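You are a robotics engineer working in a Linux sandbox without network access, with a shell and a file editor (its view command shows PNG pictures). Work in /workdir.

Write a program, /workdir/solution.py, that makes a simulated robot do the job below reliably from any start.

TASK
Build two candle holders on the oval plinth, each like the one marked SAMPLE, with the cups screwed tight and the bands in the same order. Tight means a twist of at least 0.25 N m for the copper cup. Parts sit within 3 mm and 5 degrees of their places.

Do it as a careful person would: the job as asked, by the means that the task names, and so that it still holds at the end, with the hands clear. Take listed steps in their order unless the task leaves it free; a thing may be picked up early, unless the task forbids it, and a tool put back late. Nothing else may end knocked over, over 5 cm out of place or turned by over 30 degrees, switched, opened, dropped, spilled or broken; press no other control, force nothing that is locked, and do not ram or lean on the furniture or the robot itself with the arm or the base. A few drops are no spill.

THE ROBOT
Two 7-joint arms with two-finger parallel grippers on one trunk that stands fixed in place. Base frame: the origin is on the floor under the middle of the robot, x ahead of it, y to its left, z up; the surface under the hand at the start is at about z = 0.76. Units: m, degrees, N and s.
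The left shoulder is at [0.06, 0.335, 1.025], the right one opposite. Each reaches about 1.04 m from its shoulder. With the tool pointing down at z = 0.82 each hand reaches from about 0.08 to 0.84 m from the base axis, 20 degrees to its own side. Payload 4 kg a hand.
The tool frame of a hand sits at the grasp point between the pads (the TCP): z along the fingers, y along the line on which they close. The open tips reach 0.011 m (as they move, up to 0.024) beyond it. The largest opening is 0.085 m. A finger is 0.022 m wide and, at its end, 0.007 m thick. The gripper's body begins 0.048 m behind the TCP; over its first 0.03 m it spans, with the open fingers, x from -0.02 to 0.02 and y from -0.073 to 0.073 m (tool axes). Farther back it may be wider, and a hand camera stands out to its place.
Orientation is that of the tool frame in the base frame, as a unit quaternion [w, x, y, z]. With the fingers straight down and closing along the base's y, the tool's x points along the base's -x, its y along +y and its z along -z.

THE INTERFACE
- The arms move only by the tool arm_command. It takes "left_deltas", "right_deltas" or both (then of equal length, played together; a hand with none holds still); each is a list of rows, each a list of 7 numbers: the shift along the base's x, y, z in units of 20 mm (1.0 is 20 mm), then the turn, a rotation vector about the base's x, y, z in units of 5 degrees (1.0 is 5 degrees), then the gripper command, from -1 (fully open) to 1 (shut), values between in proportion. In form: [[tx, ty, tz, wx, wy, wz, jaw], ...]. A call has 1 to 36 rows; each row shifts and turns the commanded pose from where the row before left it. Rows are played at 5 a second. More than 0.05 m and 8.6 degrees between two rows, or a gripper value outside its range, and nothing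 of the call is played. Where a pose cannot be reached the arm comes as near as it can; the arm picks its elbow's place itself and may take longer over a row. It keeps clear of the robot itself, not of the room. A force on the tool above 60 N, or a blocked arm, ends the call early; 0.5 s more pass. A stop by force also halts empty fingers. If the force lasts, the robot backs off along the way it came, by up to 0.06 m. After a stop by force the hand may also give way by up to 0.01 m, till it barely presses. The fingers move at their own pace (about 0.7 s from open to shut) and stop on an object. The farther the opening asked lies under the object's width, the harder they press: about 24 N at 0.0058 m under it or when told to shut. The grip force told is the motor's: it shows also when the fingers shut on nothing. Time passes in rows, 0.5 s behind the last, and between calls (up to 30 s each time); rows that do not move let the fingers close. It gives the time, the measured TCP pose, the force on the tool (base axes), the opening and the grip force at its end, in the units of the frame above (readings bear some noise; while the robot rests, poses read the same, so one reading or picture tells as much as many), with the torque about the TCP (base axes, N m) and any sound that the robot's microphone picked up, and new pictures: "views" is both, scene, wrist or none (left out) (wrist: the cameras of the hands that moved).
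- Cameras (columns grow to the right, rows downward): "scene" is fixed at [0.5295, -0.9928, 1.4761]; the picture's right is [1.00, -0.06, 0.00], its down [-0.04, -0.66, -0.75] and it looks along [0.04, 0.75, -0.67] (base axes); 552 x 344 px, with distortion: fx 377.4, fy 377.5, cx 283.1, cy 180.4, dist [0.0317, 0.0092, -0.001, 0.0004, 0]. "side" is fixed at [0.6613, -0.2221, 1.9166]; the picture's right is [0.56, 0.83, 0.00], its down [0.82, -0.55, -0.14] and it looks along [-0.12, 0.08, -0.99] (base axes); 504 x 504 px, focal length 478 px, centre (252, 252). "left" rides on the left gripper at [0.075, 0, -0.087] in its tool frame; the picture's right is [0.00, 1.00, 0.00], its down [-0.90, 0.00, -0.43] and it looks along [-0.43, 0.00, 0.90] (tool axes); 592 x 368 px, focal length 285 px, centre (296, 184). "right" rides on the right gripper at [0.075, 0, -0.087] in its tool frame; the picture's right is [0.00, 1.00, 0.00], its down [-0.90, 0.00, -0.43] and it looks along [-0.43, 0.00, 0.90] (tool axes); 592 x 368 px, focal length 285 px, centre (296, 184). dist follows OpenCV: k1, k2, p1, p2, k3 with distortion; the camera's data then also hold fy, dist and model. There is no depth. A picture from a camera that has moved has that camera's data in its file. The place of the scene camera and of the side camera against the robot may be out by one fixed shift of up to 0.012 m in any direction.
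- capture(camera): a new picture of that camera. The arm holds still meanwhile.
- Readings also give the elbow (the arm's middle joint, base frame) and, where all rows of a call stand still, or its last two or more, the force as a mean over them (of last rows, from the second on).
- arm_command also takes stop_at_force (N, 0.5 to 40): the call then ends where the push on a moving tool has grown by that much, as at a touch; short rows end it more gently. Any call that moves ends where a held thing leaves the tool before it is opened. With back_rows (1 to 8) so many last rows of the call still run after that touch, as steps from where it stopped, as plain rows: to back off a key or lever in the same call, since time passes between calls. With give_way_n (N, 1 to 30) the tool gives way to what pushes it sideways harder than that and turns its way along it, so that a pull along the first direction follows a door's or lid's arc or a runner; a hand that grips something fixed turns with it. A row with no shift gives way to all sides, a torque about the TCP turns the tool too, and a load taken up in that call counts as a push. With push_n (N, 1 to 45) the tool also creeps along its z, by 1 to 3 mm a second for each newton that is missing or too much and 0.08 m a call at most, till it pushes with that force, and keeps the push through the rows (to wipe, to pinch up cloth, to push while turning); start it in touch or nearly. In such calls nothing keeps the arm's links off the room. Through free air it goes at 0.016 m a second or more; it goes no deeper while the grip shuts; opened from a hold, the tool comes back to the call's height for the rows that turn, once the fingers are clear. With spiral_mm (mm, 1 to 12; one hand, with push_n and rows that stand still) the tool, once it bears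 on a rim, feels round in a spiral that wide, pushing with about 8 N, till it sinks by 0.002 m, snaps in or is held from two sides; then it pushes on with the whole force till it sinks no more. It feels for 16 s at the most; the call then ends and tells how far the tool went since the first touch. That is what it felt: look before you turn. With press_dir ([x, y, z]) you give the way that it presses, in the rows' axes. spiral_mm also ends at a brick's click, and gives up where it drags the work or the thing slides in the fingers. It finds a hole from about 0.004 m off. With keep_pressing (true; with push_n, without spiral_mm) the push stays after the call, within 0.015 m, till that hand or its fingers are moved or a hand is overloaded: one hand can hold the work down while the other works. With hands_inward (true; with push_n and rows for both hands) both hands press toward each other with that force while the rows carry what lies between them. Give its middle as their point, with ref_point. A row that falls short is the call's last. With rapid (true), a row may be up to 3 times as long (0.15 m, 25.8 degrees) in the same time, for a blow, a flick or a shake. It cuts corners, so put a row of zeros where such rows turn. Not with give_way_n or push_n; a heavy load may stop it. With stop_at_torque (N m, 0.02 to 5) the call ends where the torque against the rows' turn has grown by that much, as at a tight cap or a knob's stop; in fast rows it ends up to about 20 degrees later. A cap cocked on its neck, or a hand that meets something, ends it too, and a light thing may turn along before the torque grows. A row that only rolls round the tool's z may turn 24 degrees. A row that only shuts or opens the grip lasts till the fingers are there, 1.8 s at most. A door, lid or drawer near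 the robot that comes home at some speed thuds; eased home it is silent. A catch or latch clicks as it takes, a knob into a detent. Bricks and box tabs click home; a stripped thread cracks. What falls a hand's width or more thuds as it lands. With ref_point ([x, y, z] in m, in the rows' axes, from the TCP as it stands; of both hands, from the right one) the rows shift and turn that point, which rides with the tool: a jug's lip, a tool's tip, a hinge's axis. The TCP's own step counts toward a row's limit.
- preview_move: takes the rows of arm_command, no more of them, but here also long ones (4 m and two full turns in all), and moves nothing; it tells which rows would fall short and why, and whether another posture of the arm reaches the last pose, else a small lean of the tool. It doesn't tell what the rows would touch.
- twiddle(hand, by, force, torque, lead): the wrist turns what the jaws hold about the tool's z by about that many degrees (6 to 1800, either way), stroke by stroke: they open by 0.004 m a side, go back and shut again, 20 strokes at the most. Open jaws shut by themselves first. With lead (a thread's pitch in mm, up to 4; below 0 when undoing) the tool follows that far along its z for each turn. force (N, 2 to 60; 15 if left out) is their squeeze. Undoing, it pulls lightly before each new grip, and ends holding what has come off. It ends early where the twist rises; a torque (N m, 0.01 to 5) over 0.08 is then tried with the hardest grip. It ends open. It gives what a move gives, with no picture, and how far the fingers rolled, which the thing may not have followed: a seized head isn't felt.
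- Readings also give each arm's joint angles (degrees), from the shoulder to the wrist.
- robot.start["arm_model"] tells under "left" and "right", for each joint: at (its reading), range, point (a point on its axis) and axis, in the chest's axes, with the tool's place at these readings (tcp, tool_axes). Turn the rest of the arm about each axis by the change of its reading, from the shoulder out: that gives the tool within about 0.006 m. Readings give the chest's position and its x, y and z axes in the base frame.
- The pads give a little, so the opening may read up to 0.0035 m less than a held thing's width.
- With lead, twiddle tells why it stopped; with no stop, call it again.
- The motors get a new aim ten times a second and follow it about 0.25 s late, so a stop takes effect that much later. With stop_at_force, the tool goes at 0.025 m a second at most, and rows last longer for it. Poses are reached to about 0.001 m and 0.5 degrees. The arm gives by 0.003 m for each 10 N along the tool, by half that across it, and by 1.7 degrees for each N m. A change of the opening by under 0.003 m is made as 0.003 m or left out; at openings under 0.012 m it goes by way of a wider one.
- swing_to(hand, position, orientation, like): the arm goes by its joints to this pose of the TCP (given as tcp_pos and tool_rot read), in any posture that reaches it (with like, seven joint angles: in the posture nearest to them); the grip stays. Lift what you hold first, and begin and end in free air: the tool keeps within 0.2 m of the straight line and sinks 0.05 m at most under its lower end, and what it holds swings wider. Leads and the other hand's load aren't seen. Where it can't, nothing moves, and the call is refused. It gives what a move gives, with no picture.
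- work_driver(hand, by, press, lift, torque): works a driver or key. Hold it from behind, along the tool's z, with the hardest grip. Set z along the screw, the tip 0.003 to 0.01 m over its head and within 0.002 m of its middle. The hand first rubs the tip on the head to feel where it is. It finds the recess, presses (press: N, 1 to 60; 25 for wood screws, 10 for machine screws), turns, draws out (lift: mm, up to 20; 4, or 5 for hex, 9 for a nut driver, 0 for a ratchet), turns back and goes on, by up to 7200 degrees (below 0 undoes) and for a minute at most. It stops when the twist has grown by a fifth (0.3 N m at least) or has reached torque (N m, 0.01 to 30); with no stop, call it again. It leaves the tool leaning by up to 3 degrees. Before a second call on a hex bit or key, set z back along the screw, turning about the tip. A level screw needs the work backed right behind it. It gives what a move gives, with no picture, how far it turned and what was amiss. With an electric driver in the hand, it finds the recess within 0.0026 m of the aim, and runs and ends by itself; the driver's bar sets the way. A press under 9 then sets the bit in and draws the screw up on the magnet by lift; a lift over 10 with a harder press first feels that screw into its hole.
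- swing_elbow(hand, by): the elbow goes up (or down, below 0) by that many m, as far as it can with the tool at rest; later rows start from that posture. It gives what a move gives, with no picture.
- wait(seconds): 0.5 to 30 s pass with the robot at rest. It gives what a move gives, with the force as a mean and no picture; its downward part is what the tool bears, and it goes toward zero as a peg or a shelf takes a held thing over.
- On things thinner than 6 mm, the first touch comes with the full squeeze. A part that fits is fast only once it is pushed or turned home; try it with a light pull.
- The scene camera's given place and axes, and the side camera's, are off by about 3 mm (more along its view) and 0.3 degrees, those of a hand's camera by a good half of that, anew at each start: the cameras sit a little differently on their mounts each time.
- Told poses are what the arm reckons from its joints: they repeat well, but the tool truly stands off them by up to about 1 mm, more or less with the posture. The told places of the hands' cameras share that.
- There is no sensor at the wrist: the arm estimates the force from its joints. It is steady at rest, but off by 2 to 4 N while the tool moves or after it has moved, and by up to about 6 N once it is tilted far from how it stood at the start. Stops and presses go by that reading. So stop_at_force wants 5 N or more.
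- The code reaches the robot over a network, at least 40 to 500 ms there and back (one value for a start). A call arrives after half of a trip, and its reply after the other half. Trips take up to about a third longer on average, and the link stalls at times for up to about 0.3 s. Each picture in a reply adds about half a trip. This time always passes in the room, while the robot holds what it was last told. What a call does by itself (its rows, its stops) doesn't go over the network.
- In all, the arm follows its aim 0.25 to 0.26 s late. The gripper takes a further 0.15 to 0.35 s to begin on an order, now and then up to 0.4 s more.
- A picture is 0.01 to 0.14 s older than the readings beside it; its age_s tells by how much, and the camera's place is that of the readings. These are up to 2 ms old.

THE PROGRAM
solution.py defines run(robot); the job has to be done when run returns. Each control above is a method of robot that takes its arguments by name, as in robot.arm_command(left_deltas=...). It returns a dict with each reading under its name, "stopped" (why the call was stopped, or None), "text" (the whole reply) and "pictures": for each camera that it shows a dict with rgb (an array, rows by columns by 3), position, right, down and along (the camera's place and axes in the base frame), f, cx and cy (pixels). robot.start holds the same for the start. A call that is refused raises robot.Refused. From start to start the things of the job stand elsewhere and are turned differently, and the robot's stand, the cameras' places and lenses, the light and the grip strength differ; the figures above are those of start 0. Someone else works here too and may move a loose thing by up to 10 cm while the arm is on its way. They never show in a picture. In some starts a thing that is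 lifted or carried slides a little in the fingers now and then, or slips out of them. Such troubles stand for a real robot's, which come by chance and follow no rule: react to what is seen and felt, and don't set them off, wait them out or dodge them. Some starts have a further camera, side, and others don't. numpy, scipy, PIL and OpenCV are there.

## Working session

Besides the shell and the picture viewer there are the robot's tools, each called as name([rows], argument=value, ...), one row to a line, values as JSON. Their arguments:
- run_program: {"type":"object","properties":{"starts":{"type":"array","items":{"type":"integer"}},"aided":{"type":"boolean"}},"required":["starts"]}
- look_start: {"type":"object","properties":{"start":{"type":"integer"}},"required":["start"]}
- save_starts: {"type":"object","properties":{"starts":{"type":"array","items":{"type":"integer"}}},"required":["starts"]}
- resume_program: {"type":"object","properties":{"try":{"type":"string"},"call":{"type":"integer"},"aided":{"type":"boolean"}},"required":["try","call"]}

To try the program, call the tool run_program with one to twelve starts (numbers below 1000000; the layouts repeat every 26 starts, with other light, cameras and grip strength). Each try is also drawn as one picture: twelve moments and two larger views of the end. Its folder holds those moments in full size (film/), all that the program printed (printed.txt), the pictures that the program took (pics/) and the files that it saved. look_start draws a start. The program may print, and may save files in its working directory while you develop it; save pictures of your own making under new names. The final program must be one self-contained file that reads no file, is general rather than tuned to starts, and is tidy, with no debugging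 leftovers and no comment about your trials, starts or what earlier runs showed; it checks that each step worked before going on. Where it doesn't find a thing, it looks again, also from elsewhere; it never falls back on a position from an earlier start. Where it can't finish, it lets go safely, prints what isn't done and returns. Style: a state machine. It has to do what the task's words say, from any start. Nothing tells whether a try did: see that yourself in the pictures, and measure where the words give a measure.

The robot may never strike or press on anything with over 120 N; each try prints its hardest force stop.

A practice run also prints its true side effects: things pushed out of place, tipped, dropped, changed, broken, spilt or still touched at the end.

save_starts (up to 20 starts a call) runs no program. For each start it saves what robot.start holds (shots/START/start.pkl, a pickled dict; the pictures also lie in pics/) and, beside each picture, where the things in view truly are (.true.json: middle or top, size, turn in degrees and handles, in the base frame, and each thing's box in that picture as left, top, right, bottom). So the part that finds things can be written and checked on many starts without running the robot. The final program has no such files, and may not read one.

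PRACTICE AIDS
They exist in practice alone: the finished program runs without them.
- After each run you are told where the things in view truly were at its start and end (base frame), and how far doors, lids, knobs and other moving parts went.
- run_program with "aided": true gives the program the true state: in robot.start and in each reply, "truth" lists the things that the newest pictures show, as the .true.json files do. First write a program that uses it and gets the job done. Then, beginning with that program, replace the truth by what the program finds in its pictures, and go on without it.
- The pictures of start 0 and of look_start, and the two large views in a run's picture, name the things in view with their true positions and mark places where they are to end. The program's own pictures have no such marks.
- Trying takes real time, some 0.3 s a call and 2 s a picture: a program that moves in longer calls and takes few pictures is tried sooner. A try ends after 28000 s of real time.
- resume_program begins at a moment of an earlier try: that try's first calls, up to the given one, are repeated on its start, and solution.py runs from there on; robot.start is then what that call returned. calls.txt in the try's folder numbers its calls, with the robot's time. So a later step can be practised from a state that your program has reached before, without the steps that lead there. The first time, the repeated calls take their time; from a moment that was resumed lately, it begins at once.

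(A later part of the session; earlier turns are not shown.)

```bash
cd /workdir; wc -l src/*.py; ls runs | tail -20
```

```text
   85 src/a_geometry.py
  115 src/b_shapes.py
  139 src/c_view.py
   31 src/d_calibrate.py
  215 src/e_scan.py
  189 src/f_hand.py
   53 src/g_room.py
  189 src/h_plan.py
  519 src/i_job.py
 1535 total
015_start13
016_start1
016_start13
016_start2
017_start1
017_start2
018_start30
018_start32
018_start37
018_start41
018_start46
019_start41
020_start41
021_start41
022_start29
022_start30
022_start33
022_start42
022_start49
022_start60
```

```bash
cd /workdir; cat src/a_geometry.py src/b_shapes.py src/c_view.py
```

```text
import copy

import cv2
import numpy as np
from scipy import ndimage
from scipy.spatial.transform import Rotation

X, Y, Z = np.eye(3)
TABLE = 0.76


# ---------------------------------------------------------------- geometry

def turn(axis, degrees):
    return Rotation.from_rotvec(np.asarray(axis, float) * degrees, degrees=True).as_matrix()


def unit(v):
    return v / np.maximum(np.linalg.norm(v, axis=-1, keepdims=True), 1e-12)


def heading(v):
    return float(np.degrees(np.arctan2(v[1], v[0])))


def level(degrees):
    """The level unit vector with this heading."""
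    return np.array([np.cos(np.radians(degrees)), np.sin(np.radians(degrees)), 0])


def apart(a, b):
    """Distance between two points, seen from above."""
    return float(np.hypot(a[0] - b[0], a[1] - b[1]))


def angle(a, b):
    return float(np.degrees(np.arccos(np.clip(unit(a) @ unit(b), -1, 1))))


def swing(a, b):
    """The smallest rotation that takes direction a to direction b."""
    axis = np.cross(a, b)
    return turn(unit(axis) if np.linalg.norm(axis) > 1e-9 else X, angle(a, b))


def lattice(reach, n, dimensions):
    """Points on a grid of n a side in the first axes, around zero."""
    axes = [np.linspace(-reach, reach, n)] * dimensions + [[0.0]] * (3 - dimensions)
    return np.stack(np.meshgrid(*axes), -1).reshape(-1, 3)


def circle(z, radius, n=24):
    """Points round the z axis; mm in, m out."""
    a = (np.arange(n) + 0.5) * 2 * np.pi / n
    return np.column_stack([radius * np.cos(a), radius * np.sin(a), np.full(n, z)]) / 1000


def ramp(value, zero, one):
    return np.clip((value - zero) / (one - zero), 0, 1)


class Pose:
    """A rigid frame: origin p and axes R."""

    def __init__(self, p=(0, 0, 0), R=np.eye(3)):
        self.p, self.R = np.array(p, float), np.array(R, float)

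    def __mul__(self, other):
        return Pose(self.p + self.R @ other.p, self.R @ other.R)

    def inverse(self):
        return Pose(-self.R.T @ self.p, self.R.T)

    def apply(self, points):
        return np.asarray(points) @ self.R.T + self.p

    def shifted(self, by):
        return Pose(self.p + by, self.R)

    def turned(self, R, pivot):
        return Pose(pivot + R @ (self.p - pivot), R @ self.R)

    @property
    def axis(self):
        return self.R[:, 2]


# ---------------------------------------------------------------- shapes of the parts (mm)

class Piece:
    """A convex turned body: a profile of (z, radius), a bore (radius, from z), a stretch and a place along x."""

    def __init__(self, profile, bore=(0, 0), stretch=0.0, x=0.0):
        self.z, self.r = np.array(profile, float).T / 1000
        self.bore, self.stretch, self.x = np.array(bore) / 1000, stretch / 1000, x / 1000
        self.cloud = np.vstack([self.ring(z, r) for z, r in profile])

    def ring(self, z, radius):
        points = circle(z, radius, 48)
        return points + (self.x + self.stretch * np.sign(points[:, :1])) * X

    def contains(self, points, skin):
        z = points[..., 2]
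        rho = np.hypot(np.maximum(np.abs(points[..., 0] - self.x) - self.stretch, 0), points[..., 1])
        solid = (z > self.z[0] + skin) & (z < self.z[-1] - skin) & (rho < np.interp(z, self.z, self.r) - skin)
        return solid & ~((rho < self.bore[0] + skin) & (z > self.bore[1] - skin)) if self.bore[0] else solid


class Shape:
    """A part as pieces and sharp rims (z, radius) of its first piece; the origin is the middle of its underside.

    Extras take up room but have no edges that a picture can be trusted to show.
    """

    RAY = np.concatenate([np.arange(1, 21) * 0.002, 0.04 + np.arange(1, 31) * 0.005])

    def __init__(self, pieces, rims, extras=()):
        self.pieces, self.solids = pieces, [*pieces, *extras]
        self.rims = [pieces[0].ring(z, r) for z, r in rims]
        self.cloud = np.vstack([piece.cloud for piece in self.solids])
        self.height = max(piece.z[-1] for piece in pieces)
        self.radius = self.cloud[:, 1].max()

    def outline(self, view, pose):
        """Visible points on the silhouette and the rims, and their normals in the picture."""
        loops = [pose.apply(rim) for rim in self.rims]
        for piece in self.pieces:
            cloud = pose.apply(piece.cloud)
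            loops.append(cloud[cv2.convexHull(view.project(cloud).astype(np.float32), returnPoints=False)[:, 0]])
        points, normals = [], []
        for loop in loops:
            loop = np.vstack([loop, loop[:1]])
            steps = np.diff(view.project(loop), axis=0)
            run = np.concatenate([[0], np.cumsum(np.linalg.norm(steps, axis=1))])
            at = np.linspace(0, run[-1], int(np.clip(run[-1] / 3, 12, 160)), endpoint=False)
            points.append(np.column_stack([np.interp(at, run, loop[:, k]) for k in range(3)]))
            way = steps[np.clip(np.searchsorted(run, at, "right") - 1, 0, len(steps) - 1)]
            normals.append(unit(way[:, ::-1] * [1, -1]))
        points, normals = np.vstack(points), np.vstack(normals)
        seen = view.shows(points) & ~self.hides(pose, points, view.pose.p, 0.0003)
        return points[seen], normals[seen]

    def hides(self, pose, points, eye, skin):
        """Which of the points the shape, at this pose and less a skin, hides from the eye."""
        rays = pose.inverse().apply(points[:, None] + unit(eye - points)[:, None] * self.RAY[:, None])
        return np.any([piece.contains(rays, skin).any(axis=1) for piece in self.pieces], axis=0)


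def rod(x):
    return Piece([(16, 3), (67, 3)], x=x)


def banded_cup(bands):
    top = 35.5 + 18 * bands
    return Shape([Piece([(top, 24.7), (108, 24.7), (113, 23)]), Piece([(0, 25.6), (2.7, 28.5), (top, 28.5)])],
                 [(113, 23), (113, 19.3), (top, 28.5)])


SHAPES = {
    "band": Shape([Piece([(0, 28.4), (1.3, 29.1), (16.3, 29.1), (17.8, 28.4)], bore=(25.5, 0))],
                  [(17.8, 28.4), (17.8, 25.5), (0, 25.5)]),
    "foot": Shape([Piece([(0, 28.4), (4, 28.3), (8, 27.4), (12, 26), (16, 21), (18.5, 14), (20, 6)])], [(20, 4.5)]),
    "bead": Shape([Piece([(0, 7.4), (22, 7.4)])], [(22, 7.4), (22, 4.6)], [Piece([(0, 10), (11, 18), (22, 10)])]),
    "candle": Shape([Piece([(0, 17.2), (37.8, 17.2)])], [(37.8, 17.2)], [Piece([(38, 4), (56, 2)])]),
    "cup": banded_cup(0),
    "plinth": Shape([Piece([(0, 42.8), (14.5, 42.8)], stretch=56), rod(-55), rod(55)], [(14.5, 42.8)]),
    "sample": Shape([Piece([(2.7, 28.5), (108, 28.5)]), Piece([(113, 17.2), (135, 17.2)])], [(36, 28.5), (135, 17.2)],
                    [Piece([(-100, 50), (-42, 50)]), Piece([(0, 30), (113, 30)]), Piece([(135, 4), (153, 4)])]),
}


class Thing:
    """A part in the room; merit tells how well the pictures bear it out."""

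    def __init__(self, kind, pose, colour=None, merit=0.0):
        self.kind, self.pose, self.colour, self.merit = kind, pose, colour, merit
        self.shape = SHAPES[kind]

    @property
    def middle(self):
        return self.pose.apply(Z * self.shape.height / 2)

    @property
    def upright(self):
        return angle(self.pose.axis, Z) < 20

    @property
    def name(self):
        return f"{self.colour} band" if self.colour else self.kind

    def prisms(self):
        """The room that it takes up, as rows of: both ends of a level line, a radius round it and a top."""
        rows = []
        for piece in self.shape.solids:
            radius = piece.r.max()
            inset = 0 if self.upright else min(radius / 2, np.ptp(piece.z) / 2)
            a = self.pose.apply([piece.x - piece.stretch, 0, piece.z[0] + inset])
            b = self.pose.apply([piece.x + piece.stretch, 0, piece.z[-1] - inset])
            rows.append([*a[:2], *b[:2], radius, self.pose.apply(piece.cloud)[:, 2].max()])
        return rows


# ---------------------------------------------------------------- pictures and edge fitting

EDGE = 0.025


class View:
    """One picture with the pose of its camera (x right, y down, z along).

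    Colours are told against white, the table's colour in this camera.
    """

    def __init__(self, picture, pose, white=(1, 1, 1)):
        self.pose, self.f = pose, picture["f"]
        self.centre = np.array([picture["cx"], picture["cy"]]) - 0.5
        self.rgb = cv2.GaussianBlur(picture["rgb"].astype(np.float32), (0, 0), 0.7)
        self.tone = np.log(self.rgb + 60)
        self.slopes = [cv2.Sobel(self.tone, cv2.CV_32F, *d, scale=1 / 8) for d in ((1, 0), (0, 1))]
        tint = np.log((self.rgb + 10) / (np.float32(white) + 10))
        red, yellow = tint[..., 0] - tint[..., 1], tint[..., 1] - tint[..., 2]
        light = tint.mean(axis=2)
        self.maps = {
            "light": light,
            "pink": ramp(red - yellow, 0.15, 0.28) * ramp(-yellow, 0.05, 0.13),
            "copper": ramp(red, 0.07, 0.14) * ramp(yellow, -0.04, 0.02),
            "brass": ramp(yellow - red, 0.05, 0.13) * ramp(yellow, 0.03, 0.1),
            "strange": ramp(np.hypot(red, yellow), 0.07, 0.12) * ramp(light, 0.15, 0.05),
            "dark": ramp(light, -0.15, -0.25),
        }
        self.clear = np.zeros(self.rgb.shape[:2], np.uint8)
        self.clear[3:-3, 3:-3] = 1
        self.blockers = []

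    def without(self, clouds):
        """The same view with the convex bodies round these point clouds masked out."""
        view = copy.copy(self)
        view.clear = self.clear.copy()
        for cloud in clouds:
            corners = cv2.convexHull(np.round(self.project(cloud)).astype(np.int32))
            cv2.fillConvexPoly(view.clear, corners, 0)
            cv2.polylines(view.clear, [corners], True, 0, 5)
        return view

    def behind(self, things):
        """The same view, blind to what these things hide."""
        view = copy.copy(self)
        view.blockers = things
        return view

    def project(self, points):
        q = (points - self.pose.p) @ self.pose.R
        return np.clip(q[..., :2] / np.maximum(q[..., 2:], 0.01) * self.f + self.centre, -9999, 9999)

    @staticmethod
    def sample(image, uv):
        if uv.size == 0:
            return np.zeros(uv.shape[:-1] + image.shape[2:], image.dtype)
        grid = uv.reshape(-1, uv.shape[-2], 2).astype(np.float32)
        return cv2.remap(image, grid, None, cv2.INTER_LINEAR).reshape(uv.shape[:-1] + image.shape[2:])

    def shows(self, points):
        seen = self.sample(self.clear, self.project(points)) > 0
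        for thing in self.blockers:
            seen[seen] = ~thing.shape.hides(thing.pose, points[seen], self.pose.p, -0.001)
        return seen

    def colour(self, name, points):
        return self.sample(self.maps[name], self.project(points))

    def edges(self, uv, normals):
        """Strength of the edges at these pixels, as far as they run square to the normals."""
        du, dv = (self.sample(slope, uv) for slope in self.slopes)
        nu, nv = normals[..., :1], normals[..., 1:]
        across, along = (np.linalg.norm(s, axis=-1) for s in (du * nu + dv * nv, dv * nu - du * nv))
        return np.maximum(across - 0.7 * along, 0)

    def nearest_edges(self, points, normals, reach):
        """Offset to the likeliest edge within reach (pixels) of each point, and how far to trust it."""
        offsets = np.arange(-reach - 0.5, reach + 0.75, 0.5)
        strength = self.edges(self.project(points)[:, None] + normals[:, None] * offsets[:, None], normals[:, None])
        before, here, after = strength[:, :-2], strength[:, 1:-1], strength[:, 2:]
        trust = here / (here + EDGE) * ((here >= before) & (here > after))
        best = np.argmax(trust * np.exp(-0.5 * (offsets[1:-1] / (0.7 * reach)) ** 2), axis=1)
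        a, b, c, trust = (m[np.arange(len(points)), best] for m in (before, here, after, trust))
        return offsets[1:-1][best] + np.clip(0.25 * (a - c) / np.minimum(a - 2 * b + c, -1e-9), -0.5, 0.5), trust

    def jacobian(self, points, normals, pivot):
        """Pixels along the normals for each metre of shift and radian of turn about the pivot."""
        q = (points - self.pose.p) @ self.pose.R
        pull = np.column_stack([normals, -(normals * q[:, :2]).sum(axis=1) / q[:, 2]]) * self.f / q[:, 2:]
        pull = pull @ self.pose.R.T
        return np.hstack([pull, np.cross(points - pivot, pull)])


def search(shape, views, poses, shifts):
    """Of these poses, each with each shift, the one whose outline lies best on edges."""
    scores = np.zeros((len(poses), len(shifts)))
    for score, pose in zip(scores, poses):
        count = 20
        for view in views:
            points, normals = shape.outline(view, pose)
            strength = view.edges(view.project(points + shifts[:, None]), normals)
            score += (strength / (strength + 2 * EDGE)).sum(axis=1)
            count += len(points)
        score /= count
    which, shift = np.unravel_index(np.argmax(scores), scores.shape)
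    return poses[which].shifted(shifts[shift])


def fit(shape, views, pose, slack, reaches=(3, 2, 2, 2)):
    """Move the pose till the shape's outline lies on edges.

    slack is how far it may plausibly go along its own x, y, z (mm) and about them (degrees).
    Returns the pose and the share of the outline that edges bear out.
    """
    freedom = np.kron(np.diag([0.001, np.pi / 180]), pose.R) * slack
    moved, support = np.zeros(6), 0.0
    for reach in reaches:
        pivot = pose.apply(Z * shape.height / 2)
        rows, gaps, trusts = [], [], []
        for view in views:
            points, normals = shape.outline(view, pose)
            gap, trust = view.nearest_edges(points, normals, reach)
            rows.append(view.jacobian(points, normals, pivot) @ freedom)
            gaps.append(gap)
            trusts.append(trust)
        rows, gaps, trusts = np.vstack(rows), np.concatenate(gaps), np.concatenate(trusts)
        if len(gaps) < 12:
            return pose, 0.0
        step = np.zeros(6)
        for scale in (reach, 0.5 * reach, 0.3 * reach, 0.3 * reach):
            weights = trusts ** 2 / (1 + ((gaps - rows @ step) / scale) ** 2) ** 2
            step = np.linalg.solve(rows.T @ (rows * weights[:, None]) + np.eye(6), rows.T @ (weights * gaps) - moved)
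        moved += step
        support = float(np.mean(np.minimum(2 * trusts, 1) ** 2 * np.exp(-0.5 * (gaps - rows @ step) ** 2)))
        shift, spin = np.split(freedom @ step, 2)
        pose = pose.turned(Rotation.from_rotvec(spin).as_matrix(), pivot).shifted(shift)
    return pose, support
```

```bash
cd /workdir; cat src/d_calibrate.py src/e_scan.py src/f_hand.py
```

```text
# ---------------------------------------------------------------- the hand camera's true place

MOUNT = Pose([0.075, 0, -0.087], turn(Y, -25.5) @ turn(Z, 90))

# Edges of an open finger's pad in the tool frame (mm): from, to, the way to the brighter side.
PAD_EDGES = [((11, 43.9, -24), (11, 43.9, 4), Y), ((11, 49.05, -24), (11, 49.05, -6), -Y),
             ((-10.8, 42.5, -22), (-10.8, 42.5, 4), -X), ((-6, 42.5, 11), (6, 42.5, 11), Z),
             ((11, 43, 7.45), (11, 47, 7.45), Z)]


def find_mount(pictures):
    """The camera's pose in the tool frame, from where these pictures show the open fingers."""
    view = View(pictures[0], MOUNT)
    greys = [cv2.GaussianBlur(picture["rgb"].mean(axis=2, dtype=np.float32), (0, 0), 0.8) for picture in pictures]
    points, normals = [], []
    for first, last, bright in PAD_EDGES:
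        for mirror in ([1, 1, 1], [1, -1, 1]):
            line = np.linspace(first, last, 12) * mirror / 1000
            uv = view.project(line)
            normal = unit(uv[-1] - uv[0])[::-1] * [1, -1]
            points += list(line)
            normals += [normal * np.sign((view.project(line[0] + bright * mirror / 1000) - uv[0]) @ normal)] * 12
    shift = np.zeros(3)
    for reach, n, width in ((0.008, 21, 2), (0.001, 11, 1), (0.0002, 7, 1)):
        shifts = shift + lattice(reach, n, 3)
        uv, step = view.project(np.array(points) + shifts[:, None]), width * np.array(normals)
        rises = np.hstack([view.sample(grey, uv + step) - view.sample(grey, uv - step) for grey in greys])
        shift = shifts[np.argmax((np.sign(rises) * np.sqrt(np.abs(rises))).sum(axis=1))]
    return MOUNT.shifted(-shift)


# ---------------------------------------------------------------- finding the parts

class Chart:
    """A grid of square cells, on which pictures are laid out as seen at a given height above the table."""

    def __init__(self, low, high, cell):
        self.cell = cell
        self.xy = np.stack(np.meshgrid(*[np.arange(a, b, cell) for a, b in zip(low, high)], indexing="ij"), -1)

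    def pixels(self, view, height):
        return view.project(np.dstack([self.xy, np.full(self.xy.shape[:2], TABLE + height)]))

    def colour(self, views, name, height):
        """The mean of a colour over the views, and the number of views that see each cell."""
        total = seen = 0.0
        for view in views:
            uv = self.pixels(view, height)
            clear = view.sample(view.clear, uv).astype(np.float32)
            total, seen = total + clear * view.sample(view.maps[name], uv), seen + clear
        return total / np.maximum(seen, 1), seen

    def rings(self, views, height, radii):
        """How well edges lie on circles of these radii about each cell."""
        n = int(max(radii) / self.cell) + 3
        x, y = np.mgrid[-n:n + 1, -n:n + 1] * self.cell
        ring = sum(np.exp(-0.5 * ((np.hypot(x, y) - r) / (0.7 * self.cell)) ** 2) for r in radii)
        ring, bearing = ring / ring.sum(), 2 * np.arctan2(y, x)
        along, across, seen = np.zeros((3, *self.xy.shape[:2]), np.float32)
        for view in views:
            uv = self.pixels(view, height)
            blur = 0.4 * self.cell * view.f / max(view.pose.p[2] - TABLE - height, 0.05)
            tone = view.sample(cv2.GaussianBlur(view.tone, (0, 0), blur), uv)
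            clear = cv2.erode(view.sample(view.clear, uv), np.ones((3, 3), np.uint8))
            dx, dy = (cv2.Sobel(tone, cv2.CV_32F, *d, scale=1 / 8) for d in ((0, 1), (1, 0)))
            xx, yy, xy = (dx * dx).sum(axis=2), (dy * dy).sum(axis=2), (dx * dy).sum(axis=2)
            size = np.sqrt(xx + yy)
            weight = clear / ((size + 1e-4) * (size + 2 * EDGE))
            along, across, seen = along + weight * (xx - yy), across + weight * 2 * xy, seen + clear
        score = cv2.filter2D(along, -1, ring * np.cos(bearing)) + cv2.filter2D(across, -1, ring * np.sin(bearing))
        return score / (cv2.filter2D(seen, -1, ring) + 0.3)

    def peaks(self, score, least, spacing, most):
        """The cells of the highest local maxima, best first."""
        cells = np.argwhere((score > least) & (score == ndimage.maximum_filter(score, int(spacing / self.cell))))
        return [tuple(cell) for cell in cells[np.argsort(-score[tuple(cells.T)])][:most]]

    def spot(self, cell):
        return np.array([*self.xy[cell], TABLE])


def hue(views, name, points):
    """A colour's values at those of the points that each view shows."""
    values = np.concatenate([view.colour(name, points)[view.shows(points)] for view in views])
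    return values if len(values) else np.zeros(1)


def lying(kind, middle, toward):
    """The pose of a part on its side, with its top toward this heading."""
    droop = 3.0 if kind == "cup" else 0
    pose = Pose(middle, turn(Z, toward) @ turn(Y, 90 + droop))
    rest = 0.027 if kind == "cup" else SHAPES[kind].radius
    return pose.shifted(Z * (TABLE + rest - middle[2]) - pose.axis * SHAPES[kind].height / 2)


def band_colour(views, pose):
    """The colour of a band's top face, or None where that is no band's."""
    rim = pose.apply(circle(18, 26.7))
    if hue(views, "pink", rim).mean() > 0.5:
        return "pink"
    if hue(views, "copper", rim).mean() > 0.3:
        return None
    contrast = np.median(hue(views, "light", rim)) - np.median(hue(views, "light", pose.apply(circle(0, 40))))
    return "black" if contrast < -0.2 else "silver" if contrast > -0.05 else None


# For each kind of part: its colour, points in it that show this colour, and the least share that must.
LOOKS = {
    "foot": ("copper", np.vstack([circle(9, 24), circle(14, 18)]), 0.3),
    "bead": ("brass", np.vstack([circle(22, 6), circle(12, 5)]), 0.06),
    "candle": ("pink", np.vstack([circle(38, 12), circle(20, 8)]), 0.6),
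    "cup": ("copper", np.vstack([circle(z, 18, 12) for z in (12, 35, 58, 80, 102)]), 0.4),
}


def halo(views, thing):
    """How much of the thing's close surroundings in the pictures doesn't look like the table."""
    values = []
    for view in views:
        corners = cv2.convexHull(view.project(thing.pose.apply(thing.shape.cloud)).astype(np.float32))[:, 0]
        uv = corners + 6 * unit(corners - corners.mean(axis=0))
        values += list(view.sample(view.maps["strange"], uv)[view.sample(view.clear, uv) > 0])
    return float(np.mean(values)) if values else 1.0


def coloured(thing, views):
    """Whether the thing has the colours of its kind; a band is told its colour."""
    if thing.kind == "band":
        thing.colour = band_colour(views, thing.pose)
        return thing.colour is not None
    if thing.kind == "bead":
        face, hole = (hue(views, "light", thing.pose.apply(circle(22, radius))).mean() for radius in (6, 2))
        if face - hole < 0.1:
            return False
    if thing.kind in LOOKS:
        name, points, least = LOOKS[thing.kind]
        return hue(views, name, thing.pose.apply(points)).mean() > least
    return True


def verify(kind, views, poses, reach):
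    """The thing of this kind on the table near one of these poses, where the views bear it out; else None."""
    shape = SHAPES[kind]
    shares = [view.shows(poses[0].apply(shape.cloud)).mean() for view in views]
    if max(shares) < 0.6:
        return None
    views = [view for view, share in zip(views, shares) if share > 0.3]
    pose = search(shape, views, poses, lattice(reach, 2 * int(reach / 0.001) + 1, 2))
    lies = angle(pose.axis, Z) > 45
    pose, support = fit(shape, views, pose, (0.5, 3, 3, 5, 0, 0) if lies else (3, 3, 0.5, 0, 0, 3))
    thing = Thing(kind, pose)
    thing.merit = support - 0.6 * max(halo(views, thing) - 0.25, 0)
    return thing if thing.merit > 0.42 and coloured(thing, views) else None


def guess_upright(chart, views):
    rims = (("band", 0.018, (0.0284, 0.0255), 16), ("foot", 0.003, (0.0285,), 20), ("bead", 0.022, (0.0075, 0.0045), 12),
            ("candle", 0.038, (0.017,), 8), ("cup", 0.113, (0.024, 0.0193), 4))
    for kind, height, radii, most in rims:
        score = chart.rings(views, height, radii)
        if kind in LOOKS:
            tint, _ = chart.colour(views, LOOKS[kind][0], height)
            score = score * (cv2.blur(tint, (int(1.4 * radii[0] / chart.cell),) * 2) > LOOKS[kind][2] / 3)
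        for cell in chart.peaks(score, 0.12, 0.03, most):
            yield kind, [Pose(chart.spot(cell))], 0.005


def guess_lying(chart, views, kind, height, width):
    tint, _ = chart.colour(views, LOOKS[kind][0], height)
    length = SHAPES[kind].height
    n = int((length / 2 + 0.02) / chart.cell)
    x, y = np.mgrid[-n:n + 1, -n:n + 1] * chart.cell
    headings, scores = np.arange(0, 180, 10), []
    for toward in headings:
        c, s, _ = level(toward)
        beyond = np.maximum(np.abs(x * c + y * s) - length / 2, np.abs(y * c - x * s) - width / 2)
        inside, around = beyond < 0, (beyond > 0.004) & (beyond < 0.012)
        scores.append(cv2.filter2D(tint, -1, inside / inside.sum() - around / around.sum()))
    for cell in chart.peaks(np.max(scores, axis=0), 0.3, length / 2, 5):
        toward = headings[np.argmax([score[cell] for score in scores])]
        yield kind, [lying(kind, chart.spot(cell), toward + d + flip) for d in (-8, -4, 0, 4, 8) for flip in (0, 180)], 0.007


def find_parts(views, low, high):
    """The loose parts that the views show on the table between these corners."""
    fine, coarse = Chart(low, high, 0.0015), Chart(low, high, 0.003)
    guesses = [*guess_upright(fine, views), *guess_lying(coarse, views, "cup", 0.027, 0.05),
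               *guess_lying(coarse, views, "candle", 0.017, 0.034)]
    found = [verify(kind, views, poses, reach) for kind, poses, reach in guesses]
    things = []
    for thing in sorted(filter(None, found), key=lambda thing: -thing.merit):
        if all(apart(thing.middle, other.middle) > 0.8 * (thing.shape.radius + other.shape.radius) for other in things):
            things.append(thing)
    return things


def find_plinth(views, low, high):
    """The plinth, by the half circles at its ends; None where the views show none."""
    chart = Chart(low, high, 0.002)
    ends = [chart.spot(cell) for cell in chart.peaks(chart.rings(views, 0.015, (0.043,)), 0.08, 0.02, 20)]
    found = [verify("plinth", views, [Pose((a + b) / 2, turn(Z, heading(b - a)))], 0.003)
             for i, a in enumerate(ends) for b in ends[:i] if abs(apart(a, b) - 0.112) < 0.008]
    return max(filter(None, found), key=lambda thing: thing.merit, default=None)


def find_clutter(views, known, low, high):
    """Prisms round whatever else looks unlike the table."""
    chart = Chart(low, high, 0.004)
    views = [view.without([thing.pose.apply(thing.shape.cloud) for thing in known]) for view in views]
    strange = np.maximum(*(chart.colour(views, name, 0.005)[0] for name in ("strange", "dark"))) > 0.7
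    strange = ndimage.binary_opening(strange, np.ones((5, 5)))
    return [[*xy, *xy, 0.008, TABLE + 0.03] for xy in chart.xy[::3, ::3][strange[::3, ::3]]]


def find_sample(views, low, high):
    """The finished holder, by a candle high over a copper collar; its origin is the cup's underside."""
    chart, shape, guesses = Chart(low, high, 0.004), SHAPES["sample"], []
    for height in np.arange(0.045, 0.125, 0.005):
        candle, seen = chart.colour(views, "pink", height + 0.122)
        collar, _ = chart.colour(views, "copper", height + 0.012)
        score = cv2.blur(candle * (seen > 1), (7, 7)) * cv2.blur(collar, (7, 7))
        guesses += [(score[cell], Pose(chart.spot(cell) + height * Z)) for cell in chart.peaks(score, 0.2, 0.05, 2)]
    found = []
    for _, pose in sorted(guesses, key=lambda guess: -guess[0])[:8]:
        pose = search(shape, views, [pose], lattice(0.008, 9, 3))
        pose, support = fit(shape, views, pose, (3, 3, 3, 0, 0, 0))
        if all(read_bands(views, pose)):
            found.append(Thing("sample", pose, merit=support))
    return max(found, key=lambda thing: thing.merit, default=None)


def read_bands(views, pose):
    """The colours of the bands on the cup at this pose, lowest first; None where there is none to be seen."""
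    colours = []
    for middle in (45, 63, 81, 99):
        points = pose.apply(np.vstack([circle(middle + up, 28.5, 48) for up in (-4, 0, 4)]))
        values = []
        for view in views:
            facing = unit((points - pose.p) * [1, 1, 0]) @ unit((view.pose.p - pose.p) * [1, 1, 0]) > 0.65
            seen = points[facing & view.shows(points)]
            values += zip(*(view.colour(name, seen) for name in ("pink", "copper", "light")))
        pink, copper, light = np.median(values, axis=0) if len(values) > 9 else (0, 1, 0)
        colours.append("pink" if pink > 0.5 else None if copper > 0.5 else "black" if light < -0.85 else "silver")
    return colours


# ---------------------------------------------------------------- the hands

OPEN = 0.085
AT_EASE = [-24, 16, 0, 85, 0, 79, 0]


class Trouble(Exception):
    """A step didn't work."""


def tip_reach(gap):
    """How far the finger tips stand beyond the TCP at this opening."""
    return float(np.sqrt(0.0572 ** 2 - (gap / 2 - 0.005) ** 2) - 0.0332)


def slab(xs, corners, spacing):
    """Points along a closed line of (y, z) corners, at each of these x; mm in, m out."""
    corners = np.array(corners, float)
    line = np.vstack([np.linspace(a, b, int(np.linalg.norm(b - a) / spacing) + 1, endpoint=False)
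                      for a, b in zip(corners, np.roll(corners, -1, axis=0))])
    return np.vstack([np.column_stack([np.full(len(line), x), line]) for x in xs]) / 1000


def finger_links(gap):
    """The links of both fingers in the tool frame, each as a cloud of points."""
    g, t = gap * 500, tip_reach(gap) * 1000
    links = [(11, [(g, t), (g + 7, t), (g + 7, t - 37.5), (g, t - 37.5)]),
             (7, [(g + 7, t - 11), (g + 13, t - 12), (g + 14, t - 38)]),
             (13, [(g + 2, t - 38), (g + 14, t - 39), (g + 33, t - 50), (g + 33, t - 70), (g + 2, t - 48)]),
             (19.5, [(g, t - 44), (g + 12, t - 50), (20, -80), (6, -76)])]
    return [slab((-width, 0, width), corners, 9) * [1, side, 1] for width, corners in links for side in (1, -1)]


BODY = np.vstack([slab((55, 70, 85, 100), [(-24, -70), (24, -70), (24, -115), (-24, -115)], 20),
                  slab((-58, -45), [(-30, -85), (30, -85), (30, -115), (-30, -115)], 20),
                  slab((60, 80), [(-47, -135), (47, -135), (47, -160), (-47, -160)], 20),
                  circle(-68, 20, 8), *[circle(z, 48, 14) for z in range(-70, -360, -25)]])


def hand_cloud(gap):
    return np.vstack([*finger_links(gap), BODY])


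class Hand:
    """One arm. A tool pose is made of a place, a direction and a roll; roll 0 has the camera facing outward."""

    def __init__(self, robot, name, readings):
        self.robot, self.name, self.readings = robot, name, readings
        self.side = 1 if name == "left" else -1
        self.shoulder = np.array([0.06, 0.335 * self.side, 1.025])
        self.rest = self.frame(np.array([0.45, 0.5 * self.side, 1.06]), -Z, 0)
        self.opening = OPEN
        self.creep = 0.0
        self.mount = self.white = None

    def read(self, what):
        return self.readings[f"{self.name}_{what}"]

    @property
    def pose(self):
        return Pose(self.read("tcp_pos"), Rotation.from_quat(np.roll(self.read("tool_rot"), -1)).as_matrix())

    @property
    def gap(self):
        return self.read("finger_gap")

    @property
    def contorted(self):
        """Whether the elbow has swung far out or the wrist has flipped over."""
        joints = self.read("joint angles")
        return abs(joints[2]) > 70 or abs(joints[4]) > 80 or joints[5] < 5

    def outward(self, p):
        return heading(p - self.shoulder)

    def frame(self, p, along, roll):
        return Pose(p, swing(-Z, along) @ turn(Z, self.outward(p) - self.side * roll) @ np.diag([1.0, -1, -1]))

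    def roll(self, pose):
        yaw = heading(swing(pose.axis, -Z) @ pose.R[:, 0])
        return (self.side * (self.outward(pose.p) - yaw) + 145) % 360 - 145

    def strain(self, pose):
        """How near its limits the arm is at this pose: 0 at ease, up to 1, and endless beyond them."""
        upper, lower = 0.4208, 0.3143
        wrist = pose.p - 0.3095 * pose.axis - self.shoulder
        span = np.linalg.norm(wrist)
        if not 0.3 < span < 0.718 or wrist[0] < 0.18:
            return np.inf
        bend = np.arccos((span ** 2 + lower ** 2 - upper ** 2) / (2 * span * lower))
        forearm = np.cos(bend) * wrist / span - np.sin(bend) * unit(Z - wrist * wrist[2] / span ** 2)
        flex = angle(forearm, pose.axis)
        return max(ramp(span, 0.68, 0.718), ramp(flex, 95, 112), ramp(flex, 35, 10)) if flex < 112 else np.inf

    def between(self, start, end, step=0.04, degrees=7.5):
        """Poses from start (left out) to end, rolling the way that the wrist's range allows."""
        rolls = self.roll(start), self.roll(end)
        spin = rolls[1] - rolls[0] + self.side * (self.outward(start.p) - self.outward(end.p))
        n = int(np.ceil(max(np.linalg.norm(end.p - start.p) / step,
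                            np.hypot(spin, angle(start.axis, end.axis)) / degrees, 1)))
        return [self.frame(start.p + t * (end.p - start.p), unit(start.axis + t * (end.axis - start.axis)),
                           rolls[0] + t * (rolls[1] - rolls[0])) for t in np.arange(1, n + 1) / n]

    def rows(self, poses, split=True):
        rows, last = [], self.pose.shifted(-self.creep * Z)
        for pose in poses:
            shift = pose.p - last.p
            spin = Rotation.from_matrix(pose.R @ last.R.T).as_rotvec(degrees=True)
            n = int(max(np.linalg.norm(shift) / 0.049, np.linalg.norm(spin) / 8.5)) + 1 if split else 1
            rows += [[*map(float, shift / 0.02 / n), *map(float, spin / 5 / n), self.jaw]] * n
            last = pose
        return rows

    @property
    def jaw(self):
        return float(1 - 2 * self.opening / OPEN)

    def can_follow(self, stations):
        """Whether the robot says that the arm gets through these poses."""
        poses = [pose for a, b in zip([self.pose, *stations], stations) for pose in self.between(a, b, 0.5, 60)]
        try:
            reply = self.robot.preview_move(**{f"{self.name}_deltas": self.rows(poses, split=False)[:36]})
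        except self.robot.Refused:
            return True
        return "fall short" not in reply["text"]

    def play(self, poses, rest=0, look=False, **options):
        """Run through the poses, then stand still for some rows. Returns whether nothing stopped the arm."""
        rows = self.rows(poses) + [[0.0] * 6 + [self.jaw]] * (rest + look)
        self.creep *= not poses
        while rows:
            chunk, rows = rows[:36], rows[36:]
            views = "wrist" if look and not rows else "none"
            self.readings.update(self.robot.arm_command(**{f"{self.name}_deltas": chunk}, views=views, **options))
            if self.readings["stopped"]:
                return False
        return True

    def go(self, poses, look=False):
        """Run through poses in free air."""
        if not self.play(poses, look=look):
            raise Trouble(f"the {self.name} arm was stopped: {self.readings['stopped']}")
        if np.linalg.norm(self.pose.p - poses[-1].p) > 0.006 or angle(self.pose.R[:, 0], poses[-1].R[:, 0]) > 4:
            raise Trouble(f"the {self.name} arm fell short")

    def settle(self, pose):
        """Go to a pose close by, and take out what error is left."""
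        self.go(self.between(self.pose, pose, 0.012))
        if np.linalg.norm(self.pose.p - pose.p) > 0.0002 or angle(self.pose.axis, pose.axis) > 0.15:
            self.go([pose])

    def relax(self):
        """Swing from free air to the rest pose, where the arm's posture is far from the one at ease."""
        if np.abs(np.subtract(self.read("joint angles"), AT_EASE)).max() > 35:
            orientation = np.roll(Rotation.from_matrix(self.rest.R).as_quat(), 1)
            self.readings.update(self.robot.swing_to(hand=self.name, position=self.rest.p.tolist(),
                                                     orientation=orientation.tolist(), like=AT_EASE))

    def feel(self, pose, step, look=False):
        """Go straight to the pose, but stop at a touch. Returns how much of the way is left."""
        left = np.inf
        while not self.play(self.between(self.pose, pose, step), look=look, stop_at_force=7):
            before, left = left, np.linalg.norm(self.pose.p - pose.p)
            if before - left < 0.002 or left < 0.002 or "force" not in self.readings["stopped"]:
                break
        return float(np.linalg.norm(self.pose.p - pose.p))

    def press(self, poses, push, **options):
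        """Run through the poses while pushing down, which leaves the arm's aim lower than the hand."""
        free = self.play(poses, push_n=push, press_dir=[0, 0, -1], **options)
        self.creep = 0.0007 * push * free
        return free

    def set_opening(self, opening):
        self.opening = opening
        self.play([], rest=1)

    def shot(self):
        return self.readings["pictures"][self.name], self.pose, self.gap

    def view(self, shot=None):
        picture, tool, gap = shot or self.shot()
        return View(picture, tool * self.mount, self.white).without([tool.apply(link) for link in finger_links(gap)])

    def calibrate(self, pictures):
        self.mount = find_mount(pictures)
        self.white = np.median([picture["rgb"][:220:3, ::3] for picture in pictures], axis=(0, 1, 2))
```

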